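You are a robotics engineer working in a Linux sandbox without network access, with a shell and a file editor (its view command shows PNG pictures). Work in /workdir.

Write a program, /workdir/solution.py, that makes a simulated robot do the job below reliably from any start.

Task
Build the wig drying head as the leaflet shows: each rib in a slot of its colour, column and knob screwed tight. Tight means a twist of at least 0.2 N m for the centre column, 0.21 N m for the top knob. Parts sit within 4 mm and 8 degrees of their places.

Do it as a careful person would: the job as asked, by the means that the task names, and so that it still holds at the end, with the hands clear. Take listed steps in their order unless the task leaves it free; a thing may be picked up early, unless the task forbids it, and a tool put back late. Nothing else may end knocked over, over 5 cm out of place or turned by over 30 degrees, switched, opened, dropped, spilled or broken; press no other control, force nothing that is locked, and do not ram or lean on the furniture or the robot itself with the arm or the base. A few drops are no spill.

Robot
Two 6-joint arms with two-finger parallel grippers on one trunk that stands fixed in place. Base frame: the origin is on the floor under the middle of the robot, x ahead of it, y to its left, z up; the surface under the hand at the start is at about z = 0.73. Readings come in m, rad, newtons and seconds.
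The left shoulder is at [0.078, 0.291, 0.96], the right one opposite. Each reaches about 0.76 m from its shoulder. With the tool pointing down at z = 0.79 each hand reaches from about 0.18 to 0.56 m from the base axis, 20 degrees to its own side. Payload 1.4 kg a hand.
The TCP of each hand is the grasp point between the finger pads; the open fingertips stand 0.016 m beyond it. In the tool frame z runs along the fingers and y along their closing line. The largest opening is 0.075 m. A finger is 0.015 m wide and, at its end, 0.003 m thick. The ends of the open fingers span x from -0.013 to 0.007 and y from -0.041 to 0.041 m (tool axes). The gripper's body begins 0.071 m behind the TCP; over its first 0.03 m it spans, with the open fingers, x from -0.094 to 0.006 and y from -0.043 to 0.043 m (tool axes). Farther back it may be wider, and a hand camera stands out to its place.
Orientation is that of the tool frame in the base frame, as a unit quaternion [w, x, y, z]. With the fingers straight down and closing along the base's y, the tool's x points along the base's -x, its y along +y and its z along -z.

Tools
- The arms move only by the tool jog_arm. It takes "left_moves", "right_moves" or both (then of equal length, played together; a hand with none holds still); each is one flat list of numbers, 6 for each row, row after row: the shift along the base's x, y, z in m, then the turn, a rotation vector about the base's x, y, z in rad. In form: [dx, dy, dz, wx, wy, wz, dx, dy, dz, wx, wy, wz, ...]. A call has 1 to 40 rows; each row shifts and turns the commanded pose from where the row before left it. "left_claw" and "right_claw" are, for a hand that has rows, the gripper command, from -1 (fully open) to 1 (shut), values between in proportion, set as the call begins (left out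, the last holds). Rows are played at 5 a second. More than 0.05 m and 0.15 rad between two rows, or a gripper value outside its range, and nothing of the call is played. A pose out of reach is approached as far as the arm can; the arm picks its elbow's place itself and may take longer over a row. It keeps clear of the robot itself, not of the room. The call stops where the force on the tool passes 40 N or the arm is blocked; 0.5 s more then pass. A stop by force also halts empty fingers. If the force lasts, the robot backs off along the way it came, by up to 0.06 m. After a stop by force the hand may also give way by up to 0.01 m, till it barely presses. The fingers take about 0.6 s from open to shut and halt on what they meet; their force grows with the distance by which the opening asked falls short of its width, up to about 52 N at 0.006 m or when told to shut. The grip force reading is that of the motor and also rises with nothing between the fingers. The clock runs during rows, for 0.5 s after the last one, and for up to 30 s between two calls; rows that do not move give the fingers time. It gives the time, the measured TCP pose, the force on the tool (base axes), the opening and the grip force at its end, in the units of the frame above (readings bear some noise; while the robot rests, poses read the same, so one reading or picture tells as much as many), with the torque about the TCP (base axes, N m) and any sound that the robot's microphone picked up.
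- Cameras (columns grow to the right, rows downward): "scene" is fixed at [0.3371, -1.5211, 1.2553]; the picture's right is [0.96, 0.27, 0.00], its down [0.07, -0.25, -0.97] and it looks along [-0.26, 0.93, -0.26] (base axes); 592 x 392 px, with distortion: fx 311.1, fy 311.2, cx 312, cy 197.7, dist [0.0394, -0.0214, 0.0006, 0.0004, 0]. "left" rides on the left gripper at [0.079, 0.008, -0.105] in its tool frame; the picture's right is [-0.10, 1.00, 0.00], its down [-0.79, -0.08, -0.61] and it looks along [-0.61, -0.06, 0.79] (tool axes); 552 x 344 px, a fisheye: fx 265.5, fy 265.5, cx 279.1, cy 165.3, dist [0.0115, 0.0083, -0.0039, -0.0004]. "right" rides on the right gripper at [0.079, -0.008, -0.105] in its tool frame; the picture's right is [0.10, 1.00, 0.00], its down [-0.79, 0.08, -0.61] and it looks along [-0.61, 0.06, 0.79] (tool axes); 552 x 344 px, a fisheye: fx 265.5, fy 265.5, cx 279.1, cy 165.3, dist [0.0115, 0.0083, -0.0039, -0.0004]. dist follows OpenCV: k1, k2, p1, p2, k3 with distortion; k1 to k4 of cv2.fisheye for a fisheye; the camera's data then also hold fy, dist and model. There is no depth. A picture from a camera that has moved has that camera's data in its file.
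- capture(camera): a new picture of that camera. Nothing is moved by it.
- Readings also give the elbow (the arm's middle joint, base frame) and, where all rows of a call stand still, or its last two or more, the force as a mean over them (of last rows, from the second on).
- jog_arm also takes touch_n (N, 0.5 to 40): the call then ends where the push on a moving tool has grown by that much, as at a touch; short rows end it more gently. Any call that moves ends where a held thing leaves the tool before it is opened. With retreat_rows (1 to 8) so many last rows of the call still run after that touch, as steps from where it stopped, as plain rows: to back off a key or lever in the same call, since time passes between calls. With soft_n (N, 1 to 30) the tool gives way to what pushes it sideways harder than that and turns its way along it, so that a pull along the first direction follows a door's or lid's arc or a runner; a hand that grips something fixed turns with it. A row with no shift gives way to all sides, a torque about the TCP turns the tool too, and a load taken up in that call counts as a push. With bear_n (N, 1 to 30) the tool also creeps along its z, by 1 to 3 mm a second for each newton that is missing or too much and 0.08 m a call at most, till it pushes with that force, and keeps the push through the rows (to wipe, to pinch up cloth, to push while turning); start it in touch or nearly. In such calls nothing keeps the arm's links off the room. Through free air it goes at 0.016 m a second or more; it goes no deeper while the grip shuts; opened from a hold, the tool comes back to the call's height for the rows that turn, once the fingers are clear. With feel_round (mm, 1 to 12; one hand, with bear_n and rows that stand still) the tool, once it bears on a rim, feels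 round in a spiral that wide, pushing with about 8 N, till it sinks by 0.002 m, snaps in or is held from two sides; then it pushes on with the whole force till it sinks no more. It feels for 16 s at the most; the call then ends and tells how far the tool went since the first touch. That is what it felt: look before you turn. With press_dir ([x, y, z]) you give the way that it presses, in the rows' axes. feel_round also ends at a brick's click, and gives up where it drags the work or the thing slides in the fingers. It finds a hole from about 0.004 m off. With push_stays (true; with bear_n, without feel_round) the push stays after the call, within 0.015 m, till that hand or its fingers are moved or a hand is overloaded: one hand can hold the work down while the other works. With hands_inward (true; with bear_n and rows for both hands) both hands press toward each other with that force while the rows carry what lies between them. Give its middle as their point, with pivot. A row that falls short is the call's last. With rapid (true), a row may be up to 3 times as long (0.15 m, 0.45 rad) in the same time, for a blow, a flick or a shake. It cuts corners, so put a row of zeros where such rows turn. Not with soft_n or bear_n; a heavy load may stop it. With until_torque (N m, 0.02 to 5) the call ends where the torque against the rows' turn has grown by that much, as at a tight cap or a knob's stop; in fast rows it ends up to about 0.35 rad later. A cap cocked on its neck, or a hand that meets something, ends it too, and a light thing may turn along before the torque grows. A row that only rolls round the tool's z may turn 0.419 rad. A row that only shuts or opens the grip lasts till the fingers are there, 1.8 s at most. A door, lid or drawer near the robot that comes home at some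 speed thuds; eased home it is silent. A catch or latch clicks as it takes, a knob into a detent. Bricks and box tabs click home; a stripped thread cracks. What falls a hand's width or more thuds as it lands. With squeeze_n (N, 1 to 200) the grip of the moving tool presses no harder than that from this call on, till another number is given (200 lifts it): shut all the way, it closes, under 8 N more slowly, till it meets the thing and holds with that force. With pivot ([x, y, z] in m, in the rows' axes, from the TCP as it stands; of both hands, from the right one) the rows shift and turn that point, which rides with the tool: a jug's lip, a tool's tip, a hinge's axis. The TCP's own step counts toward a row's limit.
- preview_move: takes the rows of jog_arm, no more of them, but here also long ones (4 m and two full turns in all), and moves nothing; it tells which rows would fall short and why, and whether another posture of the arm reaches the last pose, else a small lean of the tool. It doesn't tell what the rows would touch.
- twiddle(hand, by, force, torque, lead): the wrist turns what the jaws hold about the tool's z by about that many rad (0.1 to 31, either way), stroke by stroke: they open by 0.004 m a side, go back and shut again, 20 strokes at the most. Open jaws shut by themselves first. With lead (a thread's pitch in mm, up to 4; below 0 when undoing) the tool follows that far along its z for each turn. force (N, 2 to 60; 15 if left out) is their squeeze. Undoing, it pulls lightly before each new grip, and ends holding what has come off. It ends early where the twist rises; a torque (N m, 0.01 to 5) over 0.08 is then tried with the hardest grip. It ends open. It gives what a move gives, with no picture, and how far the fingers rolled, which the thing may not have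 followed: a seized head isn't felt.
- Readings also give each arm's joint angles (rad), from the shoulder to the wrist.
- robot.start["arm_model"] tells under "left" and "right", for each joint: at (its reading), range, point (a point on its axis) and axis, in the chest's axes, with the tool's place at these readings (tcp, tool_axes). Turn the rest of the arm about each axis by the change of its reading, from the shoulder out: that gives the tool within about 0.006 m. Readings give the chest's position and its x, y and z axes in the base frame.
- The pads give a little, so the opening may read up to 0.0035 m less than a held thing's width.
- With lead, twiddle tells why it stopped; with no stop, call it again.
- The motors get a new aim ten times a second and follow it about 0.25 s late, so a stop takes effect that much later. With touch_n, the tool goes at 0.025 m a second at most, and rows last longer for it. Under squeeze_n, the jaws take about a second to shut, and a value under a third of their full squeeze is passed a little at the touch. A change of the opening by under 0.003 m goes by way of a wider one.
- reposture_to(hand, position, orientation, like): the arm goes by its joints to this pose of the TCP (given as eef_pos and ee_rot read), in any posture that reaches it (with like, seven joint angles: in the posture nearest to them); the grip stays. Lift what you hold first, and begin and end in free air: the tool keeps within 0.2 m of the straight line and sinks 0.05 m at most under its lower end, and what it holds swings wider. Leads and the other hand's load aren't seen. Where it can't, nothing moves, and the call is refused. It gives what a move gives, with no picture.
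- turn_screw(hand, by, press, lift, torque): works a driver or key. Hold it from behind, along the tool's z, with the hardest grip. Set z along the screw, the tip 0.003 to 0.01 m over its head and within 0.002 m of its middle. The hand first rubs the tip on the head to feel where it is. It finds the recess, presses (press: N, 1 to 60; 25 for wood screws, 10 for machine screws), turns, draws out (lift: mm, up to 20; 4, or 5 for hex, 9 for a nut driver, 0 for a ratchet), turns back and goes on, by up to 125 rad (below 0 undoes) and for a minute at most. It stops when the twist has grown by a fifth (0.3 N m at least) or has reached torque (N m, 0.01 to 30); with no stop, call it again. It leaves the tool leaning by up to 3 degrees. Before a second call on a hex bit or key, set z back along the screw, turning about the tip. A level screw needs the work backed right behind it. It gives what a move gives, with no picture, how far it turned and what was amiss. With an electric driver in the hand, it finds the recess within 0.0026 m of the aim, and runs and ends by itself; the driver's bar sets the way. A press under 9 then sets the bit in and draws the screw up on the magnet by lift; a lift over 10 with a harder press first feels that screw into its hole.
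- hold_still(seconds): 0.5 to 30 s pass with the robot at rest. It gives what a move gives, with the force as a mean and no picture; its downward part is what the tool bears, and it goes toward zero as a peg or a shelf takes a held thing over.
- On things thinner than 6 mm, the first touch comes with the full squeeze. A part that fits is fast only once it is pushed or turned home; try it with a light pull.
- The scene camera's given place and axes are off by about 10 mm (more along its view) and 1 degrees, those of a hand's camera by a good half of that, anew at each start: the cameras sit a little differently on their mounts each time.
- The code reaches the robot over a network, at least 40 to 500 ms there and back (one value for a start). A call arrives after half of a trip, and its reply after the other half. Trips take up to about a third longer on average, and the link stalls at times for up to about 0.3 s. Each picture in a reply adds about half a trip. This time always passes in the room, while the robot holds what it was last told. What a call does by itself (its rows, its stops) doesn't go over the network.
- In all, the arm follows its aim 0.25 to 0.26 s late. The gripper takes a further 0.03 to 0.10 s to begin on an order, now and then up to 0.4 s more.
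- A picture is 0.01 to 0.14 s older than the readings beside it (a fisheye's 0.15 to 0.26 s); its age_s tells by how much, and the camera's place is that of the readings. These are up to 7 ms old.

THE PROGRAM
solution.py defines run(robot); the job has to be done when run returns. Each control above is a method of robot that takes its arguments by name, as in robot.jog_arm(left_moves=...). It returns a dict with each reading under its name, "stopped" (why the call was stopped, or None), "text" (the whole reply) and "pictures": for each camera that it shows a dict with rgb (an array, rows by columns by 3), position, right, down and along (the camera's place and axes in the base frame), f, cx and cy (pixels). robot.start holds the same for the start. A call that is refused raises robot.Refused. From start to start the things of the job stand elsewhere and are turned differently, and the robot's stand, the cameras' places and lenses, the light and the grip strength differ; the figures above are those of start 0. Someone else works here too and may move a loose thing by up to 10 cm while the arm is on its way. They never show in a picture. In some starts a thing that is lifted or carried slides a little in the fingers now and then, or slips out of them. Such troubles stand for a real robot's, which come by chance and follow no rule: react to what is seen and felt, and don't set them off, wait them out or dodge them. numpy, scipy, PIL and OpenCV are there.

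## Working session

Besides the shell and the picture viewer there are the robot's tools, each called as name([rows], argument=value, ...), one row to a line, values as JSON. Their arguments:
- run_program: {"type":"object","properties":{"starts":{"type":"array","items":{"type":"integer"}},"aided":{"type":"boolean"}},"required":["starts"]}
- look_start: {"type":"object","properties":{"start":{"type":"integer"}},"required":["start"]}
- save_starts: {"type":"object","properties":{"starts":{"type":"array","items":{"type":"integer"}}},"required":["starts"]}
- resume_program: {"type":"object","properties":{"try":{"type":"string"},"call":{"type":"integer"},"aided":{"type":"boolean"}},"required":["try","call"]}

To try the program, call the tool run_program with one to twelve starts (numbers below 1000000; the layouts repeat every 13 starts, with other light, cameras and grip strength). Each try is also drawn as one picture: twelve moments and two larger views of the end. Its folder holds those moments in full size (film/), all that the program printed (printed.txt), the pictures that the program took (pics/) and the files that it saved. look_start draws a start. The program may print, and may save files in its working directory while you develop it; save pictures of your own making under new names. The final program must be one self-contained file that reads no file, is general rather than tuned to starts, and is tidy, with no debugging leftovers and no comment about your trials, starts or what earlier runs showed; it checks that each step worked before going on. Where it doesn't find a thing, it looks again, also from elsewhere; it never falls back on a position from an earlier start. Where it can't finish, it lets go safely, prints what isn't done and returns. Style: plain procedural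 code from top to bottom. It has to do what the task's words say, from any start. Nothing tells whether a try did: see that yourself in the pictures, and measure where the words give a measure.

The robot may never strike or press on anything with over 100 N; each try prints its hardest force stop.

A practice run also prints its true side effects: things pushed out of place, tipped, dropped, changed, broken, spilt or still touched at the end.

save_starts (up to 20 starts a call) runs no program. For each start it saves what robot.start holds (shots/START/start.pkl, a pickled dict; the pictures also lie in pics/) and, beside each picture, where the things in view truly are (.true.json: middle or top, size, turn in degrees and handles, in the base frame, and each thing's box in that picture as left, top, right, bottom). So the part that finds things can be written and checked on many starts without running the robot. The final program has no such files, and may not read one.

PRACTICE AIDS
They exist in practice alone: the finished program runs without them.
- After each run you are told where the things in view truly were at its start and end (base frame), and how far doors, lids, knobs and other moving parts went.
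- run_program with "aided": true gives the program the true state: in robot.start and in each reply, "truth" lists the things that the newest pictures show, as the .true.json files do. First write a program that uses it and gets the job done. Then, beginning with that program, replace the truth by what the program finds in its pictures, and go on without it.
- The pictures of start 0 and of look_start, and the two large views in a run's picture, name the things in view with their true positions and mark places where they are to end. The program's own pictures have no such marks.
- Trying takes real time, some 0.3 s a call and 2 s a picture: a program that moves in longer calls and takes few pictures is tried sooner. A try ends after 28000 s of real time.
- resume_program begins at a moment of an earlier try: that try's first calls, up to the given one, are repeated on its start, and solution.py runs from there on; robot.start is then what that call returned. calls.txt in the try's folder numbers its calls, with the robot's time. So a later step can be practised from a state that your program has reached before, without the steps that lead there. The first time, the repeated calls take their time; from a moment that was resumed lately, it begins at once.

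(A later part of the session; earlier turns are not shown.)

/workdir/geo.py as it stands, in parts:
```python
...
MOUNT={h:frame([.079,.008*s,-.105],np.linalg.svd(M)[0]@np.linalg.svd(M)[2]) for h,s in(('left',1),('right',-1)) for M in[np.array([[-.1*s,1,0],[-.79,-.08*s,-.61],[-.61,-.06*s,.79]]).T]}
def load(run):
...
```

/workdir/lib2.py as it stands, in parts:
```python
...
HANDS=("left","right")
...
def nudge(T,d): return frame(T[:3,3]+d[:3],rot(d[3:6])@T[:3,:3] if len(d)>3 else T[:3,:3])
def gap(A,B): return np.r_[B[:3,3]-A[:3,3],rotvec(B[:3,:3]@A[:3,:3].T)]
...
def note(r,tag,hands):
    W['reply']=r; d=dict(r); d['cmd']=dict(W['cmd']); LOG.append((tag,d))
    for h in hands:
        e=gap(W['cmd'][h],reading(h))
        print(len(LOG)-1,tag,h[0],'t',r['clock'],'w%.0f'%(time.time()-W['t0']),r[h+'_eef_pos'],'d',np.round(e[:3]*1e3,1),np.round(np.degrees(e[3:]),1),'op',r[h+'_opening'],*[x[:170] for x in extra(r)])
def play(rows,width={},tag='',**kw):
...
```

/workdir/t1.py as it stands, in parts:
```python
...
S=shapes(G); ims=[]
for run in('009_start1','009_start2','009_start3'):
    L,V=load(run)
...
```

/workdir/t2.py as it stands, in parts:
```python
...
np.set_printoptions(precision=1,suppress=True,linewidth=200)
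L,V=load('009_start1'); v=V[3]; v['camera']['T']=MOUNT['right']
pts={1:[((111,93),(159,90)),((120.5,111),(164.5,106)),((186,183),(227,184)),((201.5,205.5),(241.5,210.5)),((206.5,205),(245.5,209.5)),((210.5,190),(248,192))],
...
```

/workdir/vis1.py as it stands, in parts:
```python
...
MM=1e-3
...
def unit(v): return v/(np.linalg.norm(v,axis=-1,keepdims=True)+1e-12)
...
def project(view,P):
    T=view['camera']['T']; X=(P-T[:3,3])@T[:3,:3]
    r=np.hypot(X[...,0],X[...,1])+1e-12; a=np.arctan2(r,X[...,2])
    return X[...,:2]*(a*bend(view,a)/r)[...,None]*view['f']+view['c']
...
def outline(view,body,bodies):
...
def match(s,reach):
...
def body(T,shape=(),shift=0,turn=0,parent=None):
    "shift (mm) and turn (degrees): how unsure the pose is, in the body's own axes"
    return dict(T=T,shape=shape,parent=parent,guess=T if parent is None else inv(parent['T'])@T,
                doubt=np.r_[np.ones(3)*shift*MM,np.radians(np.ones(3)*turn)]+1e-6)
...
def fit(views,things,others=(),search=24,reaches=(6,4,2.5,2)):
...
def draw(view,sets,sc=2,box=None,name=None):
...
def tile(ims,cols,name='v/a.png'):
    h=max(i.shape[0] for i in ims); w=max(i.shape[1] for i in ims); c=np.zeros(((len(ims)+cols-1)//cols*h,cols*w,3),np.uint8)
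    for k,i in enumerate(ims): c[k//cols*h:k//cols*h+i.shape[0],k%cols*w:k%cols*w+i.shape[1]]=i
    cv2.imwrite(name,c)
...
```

```bash
cd /workdir; cat > t3.py <<'E'
from geo import *
from scipy.optimize import least_squares
np.set_printoptions(precision=1,suppress=True,linewidth=200)
# outer chains (x, y beyond the pad, z) for the +y and -y finger, inner chain (x,z) on the pad plane
X0=np.r_[[6,29,-46],[6,8,0],[7,2.5,16],[6,25,-45],[6,8,-8],[7,2.5,16],[-6,16],[-28,-6],[-45,-32],[-4,16],[-16,-10],[-29,-34]].astype(float)
def shape(x,w):
    h=w*500; Ls=[]
    for s,o,i in((1,x[:9].reshape(3,3),x[18:24].reshape(3,2)),(-1,x[9:18].reshape(3,3),x[24:30].reshape(3,2))):
        o=o*[1,s,1]+[0,s*h,0]; i=np.c_[i[:,0],np.full(3,s*h),i[:,1]]
        Ls+=[(o[0],o[1],[0,s,0],14),(o[1],o[2],[0,s,0],7),(o[2],[7,s*h,16],[0,0,1],1)]
        if w>.028: Ls+=[(i[0],i[1],[0,-s,0],8),(i[1],i[2],[0,-s,0],8),([7,s*h,16],i[0],[0,-s,0],3)]
    E=np.vstack([np.c_[np.array(a)+np.subtract(b,a)*((np.arange(k)+.5)/k)[:,None],np.tile(np.r_[unit(np.subtract(b,a)),n,n,10,10],(k,1))] for a,b,n,k in Ls]); E[:,:3]*=MM
    return [dict(kind='marks',colour='black',edges=E,walls=[])]
groups=[]
for run in('004_start0','009_start1','009_start2','009_start3'):
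    L,V=load(run)
    for h in HANDS:
        vs=[v for v in V.values() if v['hand']==h and v['tag'] in('f','cal')]
        for v in vs: v['w']=v['state'][h+'_opening']; v['camera']=body(MOUNT[h],(),5,.6)
        groups.append((run,h,vs))
x=X0.copy(); D=np.zeros((len(groups),6))
for k,(run,h,vs) in enumerate(groups):
    e=[]
    for v in vs:
        if v['w']>.07: b=body(np.eye(4),shape(x,v['w'])); fit([v],[b],search=21,reaches=(6,4,3)); e.append(gap(MOUNT[h],v['camera']['T']))
    D[k]=np.median(e,0); print(run,h,np.array(e)[:,:3].ravel()*1e3)
for reach in(4,3,2,2):
    items=[]
    for k,(run,h,vs) in enumerate(groups):
        for v in vs:
            v['camera']['T']=nudge(MOUNT[h],D[k]); b=body(np.eye(4),shape(x,v['w']))
            s,=outline(v,b,[]); match(s,reach); E=b['shape'][0]['edges'][:,:3]; s['idx']=[np.argmin(np.linalg.norm(E-p,axis=1)) for p in s['P']]; items.append((k,h,s))
    def res(z):
        x=z[:30]; D=z[30:].reshape(-1,6)*MM; out=[]; sh={}
        for k,h,s in items:
            v=s['view']; v['camera']['T']=nudge(MOUNT[h],D[k]); w=round(v['w'],4)
            if w not in sh: sh[w]=shape(x,w)[0]['edges'][:,:3]
            s['P']=sh[w][s['idx']]; s['miss']=((project(v,s['P'])-s['hit'])*s['n']).sum(1); out.append(s['miss']*s['good'])
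        return np.concatenate(out+[(x-X0)/np.r_[[4,4,1,4,4,4,.5,2,.5]*2,[4,.5,4,4,4,1]*2]*.5,(D/np.r_[[.005]*3,[.01]*3]).ravel()*.5])
    r=least_squares(res,np.r_[x,D.ravel()/MM],loss='cauchy',f_scale=.5,max_nfev=8); x=r.x[:30]; D=r.x[30:].reshape(-1,6)*MM; res(r.x)
    print(x,np.median(np.abs(r.fun)))
for k,g in enumerate(groups): print(g[:2],D[k,:3]*1e3,np.degrees(D[k,3:]))
tile([draw(items[i][2]['view'],[items[i][2]],3,(70,50,400,180)) for i in(5,7,17,20)],1)
E
time python3 t3.py
```

```text
004_start0 left [-4.7 -1.  -2.1]
004_start0 right [ 2.5  1.  -0.6]
009_start1 left [-2.8  0.6 -1.5 -2.5  0.6 -2.2 -3.9  1.   0.5 -3.1  0.7 -1.4 -0.3 -3.5  0.7]
009_start1 right [-0.9  0.3 -2.5 -1.   0.4 -2.4 -0.8  0.1 -2.6 -0.8  0.3 -3.  -0.8  0.3 -2.5]
009_start2 left [-2.4 -3.7  0.4 -2.3 -3.7  0.3 -2.4 -3.5  1.1 -2.4 -2.3  4.4 -2.4 -3.7  0. ]
009_start2 right [4.2 0.5 5.4 4.2 0.5 5.5 4.3 0.5 5.9 4.2 0.7 5.6 5.  1.  5.1]
009_start3 left [-0.6  1.   0.3 -0.4  0.9  0.4 -1.1  1.3  2.2 -0.2  2.8  4.1 -0.3  1.   0.3]
009_start3 right [5.9 0.9 4.9 5.9 0.8 4.6 5.8 1.  5.4 6.  0.9 4.7 6.1 0.9 4.6]
[  5.7  28.1 -46.2   5.8   7.9  -0.6   6.2   2.1  16.2   8.2  22.4 -45.9   8.9   7.2 -12.3   8.6   2.2  14.7  -6.7  17.1 -25.9  -7.  -43.3 -32.9  -1.9  14.3 -19.3  -8.4 -32.7 -32.3] 0.20467762568334325
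[  6.6  26.1 -46.    7.9   5.4  -1.3   8.4   2.   15.7  10.   19.2 -44.4   9.5   6.5 -12.7   9.4   1.6  14.6  -4.7  16.  -19.9  -3.5 -38.6 -32.1  -3.3  16.1 -20.4  -5.  -38.5 -35.2] 0.1366906284073929
[  7.4  24.4 -46.1   8.5   5.8  -6.2   8.9   2.   14.4   9.7  19.3 -44.8   9.1   6.6 -12.6   8.9   1.8  15.1  -4.3  15.9 -19.2  -2.9 -38.1 -32.2  -3.5  16.2 -19.9  -4.  -38.7 -34.4] 0.13096426910817252
[  6.9  24.2 -46.1   8.7   6.2  -9.2   9.6   1.6  13.3   9.8  19.3 -45.    8.9   6.6 -12.4   8.7   1.9  15.2  -3.8  15.9 -18.5  -2.3 -37.6 -32.3  -3.5  16.2 -19.3  -3.1 -38.5 -34.1] 0.1327768847024412
('004_start0', 'left') [-3.9 -0.3 -2.5] [-0.2 -0.3  0. ]
('004_start0', 'right') [-1.7  2.3  7.2] [ 0.3 -0.4  0.7]
('009_start1', 'left') [-6.3 -0.7  6. ] [-0.5 -0.6  0.5]
('009_start1', 'right') [-0.1  1.7 -3.3] [ 0.2  0.  -0.3]
('009_start2', 'left') [-2.7 -2.3  3.6] [ 0.1  0.3 -0.1]
('009_start2', 'right') [4.6 2.6 6.2] [0.  0.1 0.2]
('009_start3', 'left') [-1.   1.2  4.6] [-0.6  0.3 -0.3]
('009_start3', 'right') [ 9.6  0.6 -5.4] [ 0.1 -0.6  0.2]
real	1m2.947s
user	1m4.794s
sys	0m0.535s
```

View /workdir/v/a.png

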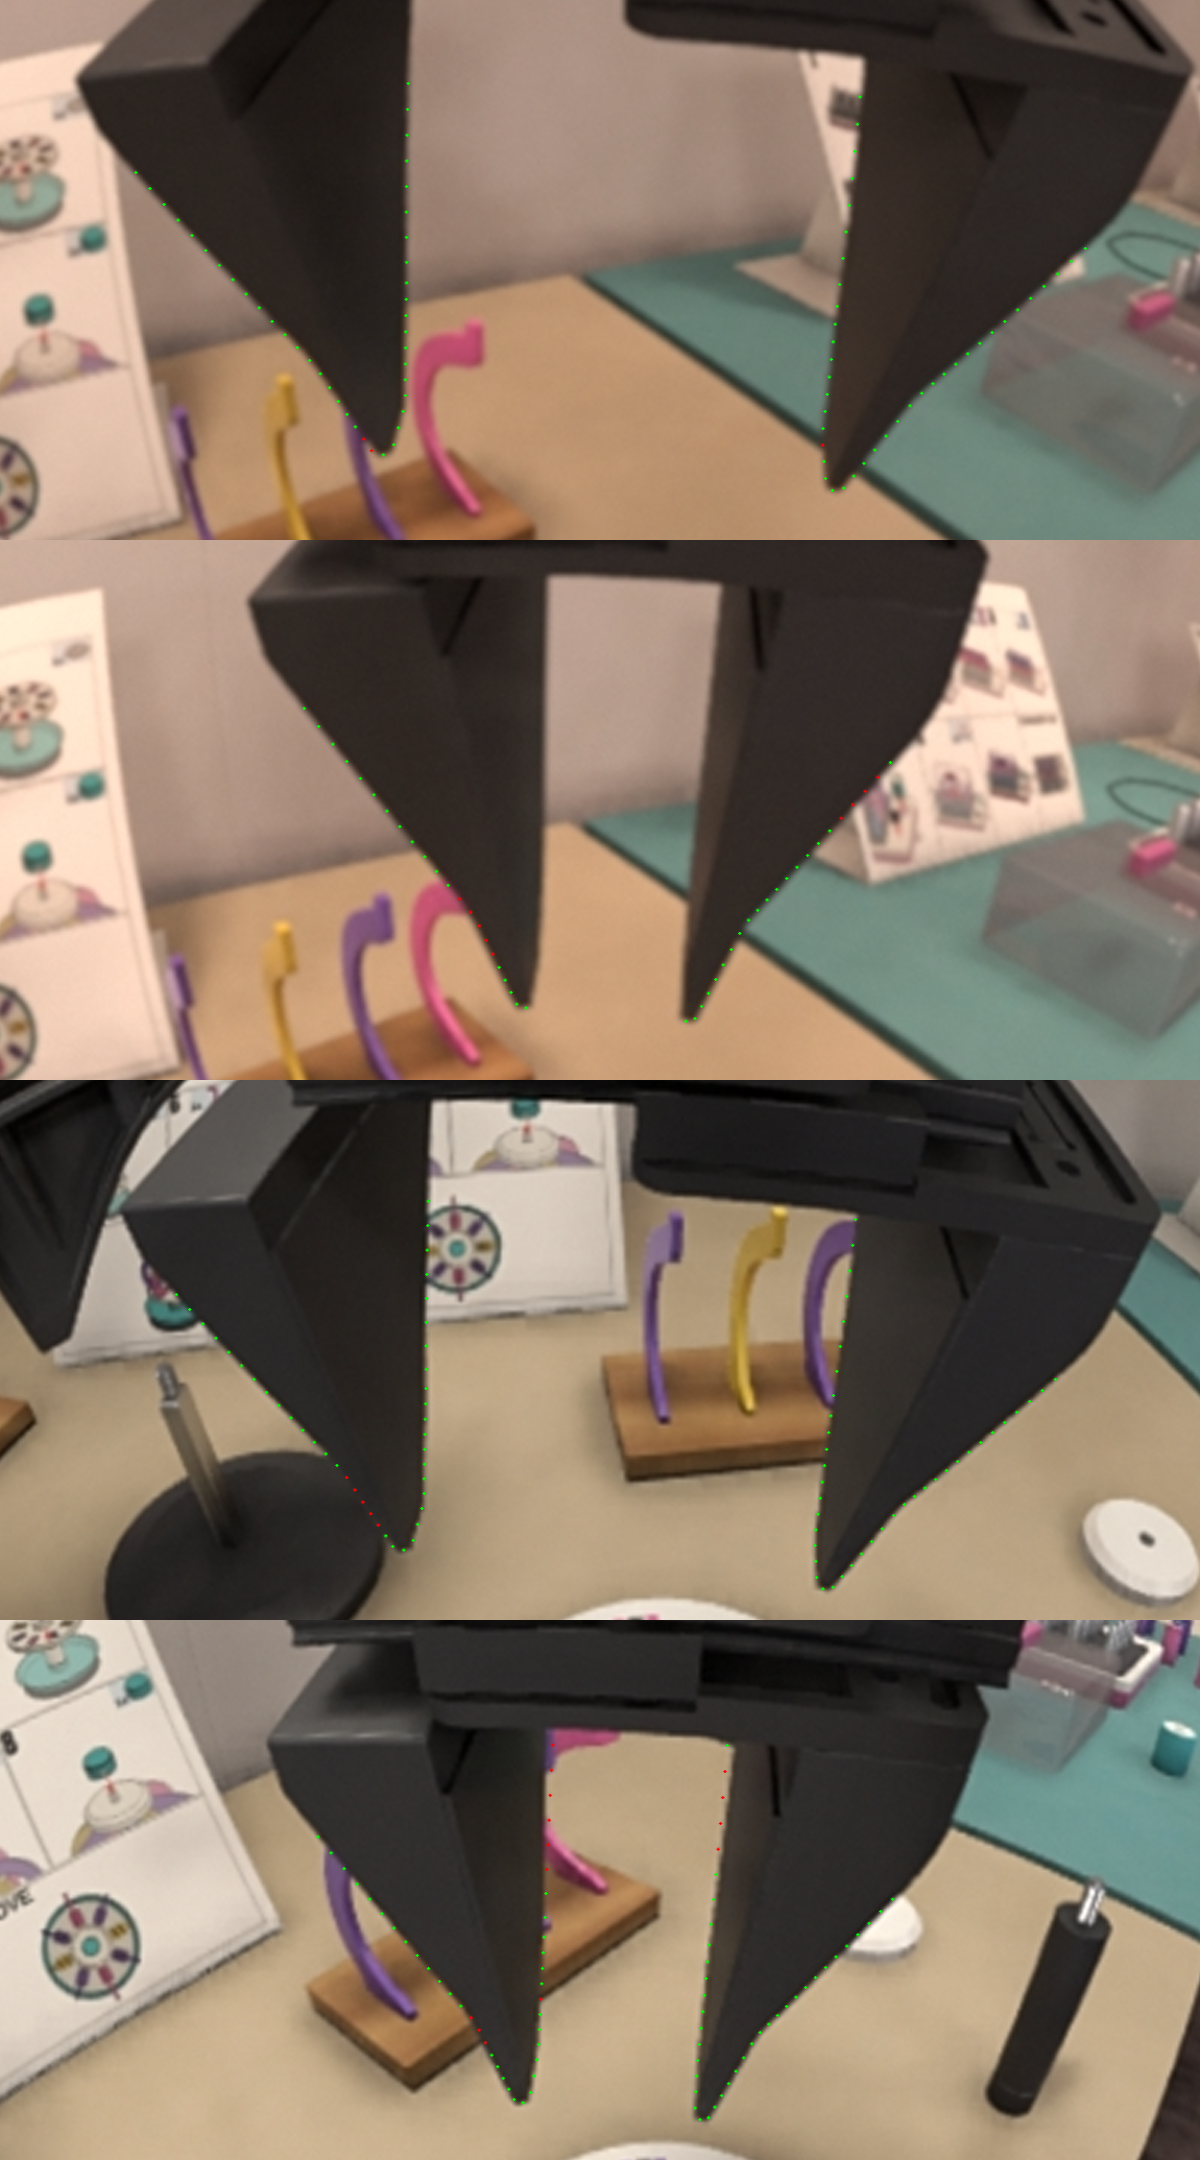

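```bash
cd /workdir && ls && cat lib2.py
```

```text
cal1.py
cal2.pkl
cal2.py
cal3.py
cal4.py
col1.py
crop.py
fr1.py
fr2.py
geo.py
kin.py
lib0.py
lib1.py
lib2.py
mont.py
pics
plan1.py
plan2.py
runs
shots
show.py
solution.py
start0
t1.py
t2.py
t3.py
v
vis0.py
vis1.py
import numpy as np, cv2, pickle, time
from scipy.spatial.transform import Rotation
HANDS=("left","right")
JOINTS=[0,1,3,4,5,6]
DOWN=np.diag([-1.,1,-1])
W={}; LOG=[]
def rot(v): return cv2.Rodrigues(np.asarray(v,float))[0]
def rotvec(R): return Rotation.from_matrix(R).as_rotvec()
def frame(p=(0,0,0),R=np.eye(3)):
    T=np.eye(4); T[:3,:3]=R; T[:3,3]=p; return T
def tool(p,heading,pitch=0,roll=0):
    return frame(p,rot([0,0,np.radians(heading)])@rot([0,-np.radians(pitch),0])@rot([np.radians(roll),0,0])@DOWN)
def nudge(T,d): return frame(T[:3,3]+d[:3],rot(d[3:6])@T[:3,:3] if len(d)>3 else T[:3,:3])
def gap(A,B): return np.r_[B[:3,3]-A[:3,3],rotvec(B[:3,:3]@A[:3,:3].T)]
def fk(hand,q):
    m=W['model'][hand]; T=W['chest']; cols=[]
    for k,j in enumerate(JOINTS):
        a=np.array(m['axis'][j]); a=a/np.linalg.norm(a); p=np.array(m['point'][j])
        cols.append((T[:3,:3]@a,T[:3,:3]@p+T[:3,3]))
        R=rot(a*(q[k]-m['at'][j])); T=T@frame(p-R@p,R)
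    u,_,v=np.linalg.svd(np.array(m['tool_axes']).T)
    T=T@frame(m['tcp'],u@v); ax,pt=np.array(cols).transpose(1,0,2)
    return T,np.vstack([np.cross(ax,T[:3,3]-pt).T,ax.T])
def ik(hand,T,q=None):
    lim=np.array(W['model'][hand]['range'])[JOINTS]
    q=np.array(W['model'][hand]['at'])[JOINTS] if q is None else q
    s=np.array([1,1,1,.3,.3,.3])
    for _ in range(40):
        A,J=fk(hand,q); e=gap(A,T)*s; J=J*s[:,None]
        if np.linalg.norm(e)<2e-4: return q,min((q-lim[:,0]).min(),(lim[:,1]-q).min())
        d=J.T@np.linalg.solve(J@J.T+1e-4*np.eye(6),e)
        q=np.clip(q+d*min(1,.4/np.abs(d).max()),lim[:,0],lim[:,1])
    return q,-1
def reading(hand):
    r=W['reply']; w,x,y,z=r[hand+'_ee_rot']
    return frame(r[hand+'_eef_pos'],Rotation.from_quat([x,y,z,w]).as_matrix())
def joints(hand): return np.array(W['reply'][hand+'_joint angles'])[JOINTS]
def begin(robot):
    s=robot.start
    W.update(robot=robot,reply=s,model=s['arm_model'],chest=frame(s['chest position'],np.array(s['chest axes']).T),t0=time.time())
    W['cmd']={h:reading(h) for h in HANDS}; LOG.append(('start',dict(s)))
def dump(): pickle.dump(LOG,open('log.pkl','wb'))
def rows_along(T,way,step=.048,turn=.145):
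    rows=[]
    for B in way:
        d=gap(T,B); n=max(1,int(np.ceil(max(np.linalg.norm(d[:3])/step,np.linalg.norm(d[3:])/turn))))
        rows+=[d/n]*n; T=B
    return rows
def extra(r):
    return [l for l in r['text'].split('\n') if not l.startswith(('left_','right_','chest','clock','left joints','right joints'))]
def note(r,tag,hands):
    W['reply']=r; d=dict(r); d['cmd']=dict(W['cmd']); LOG.append((tag,d))
    for h in hands:
        e=gap(W['cmd'][h],reading(h))
        print(len(LOG)-1,tag,h[0],'t',r['clock'],'w%.0f'%(time.time()-W['t0']),r[h+'_eef_pos'],'d',np.round(e[:3]*1e3,1),np.round(np.degrees(e[3:]),1),'op',r[h+'_opening'],*[x[:170] for x in extra(r)])
def play(rows,width={},tag='',**kw):
    n=max(len(r) for r in rows.values()); ok=True
    rows={h:np.vstack([r,np.zeros((n-len(r),6))]) for h,r in rows.items()}
    for h,w in width.items(): kw[h+'_claw']=float(np.clip(1-w/.0375,-1,1))
    for i in range(0,n,40):
        r=W['robot'].jog_arm(**{h+'_moves':[float(x) for x in v[i:i+40].ravel()] for h,v in rows.items()},**kw)
        for h,v in rows.items():
            for d in v[i:i+40]: W['cmd'][h]=nudge(W['cmd'][h],d)
        note(r,tag,rows)
        for h in rows:
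            if r['stopped'] or h+' hand out of reach' in r['text']: W['cmd'][h]=reading(h); ok=False
        if not ok: break
    return ok
def go(ways,width={},tag='',step=.048,still=0,**kw):
    return play({h:rows_along(W['cmd'][h],w if isinstance(w,list) else [w],step)+[np.zeros(6)]*still for h,w in ways.items()},width,tag,**kw)
def preview(hand,way):
    rows=rows_along(W['cmd'][hand],way,9,3)
    return W['robot'].preview_move(**{hand+'_moves':[float(x) for x in np.ravel(rows)]})
def snap(h,tag=''):
    r=dict(W['robot'].capture(camera=h)); r['state']={k:v for k,v in W['reply'].items() if k not in('pictures','text','truth')}; r['state']['cmd']=dict(W['cmd'])
    LOG.append((tag,r)); return r
CAM={'left':np.array([0.079,0.008,-0.105]),'right':np.array([0.079,-0.008,-0.105])}
def look_pose(h,target,yaw,pitch,dist,up=20):
    T=tool([0,0,0],yaw,pitch); a=np.radians(37.7-up)
    T[:3,3]=np.array(target)-T[:3,:3]@(np.array([-np.sin(a),0,np.cos(a)])*dist+CAM[h]); return T
def true(name,r=None):
    return [t for t in (r or W['robot'].start)['truth'] if t['name']==name]
```

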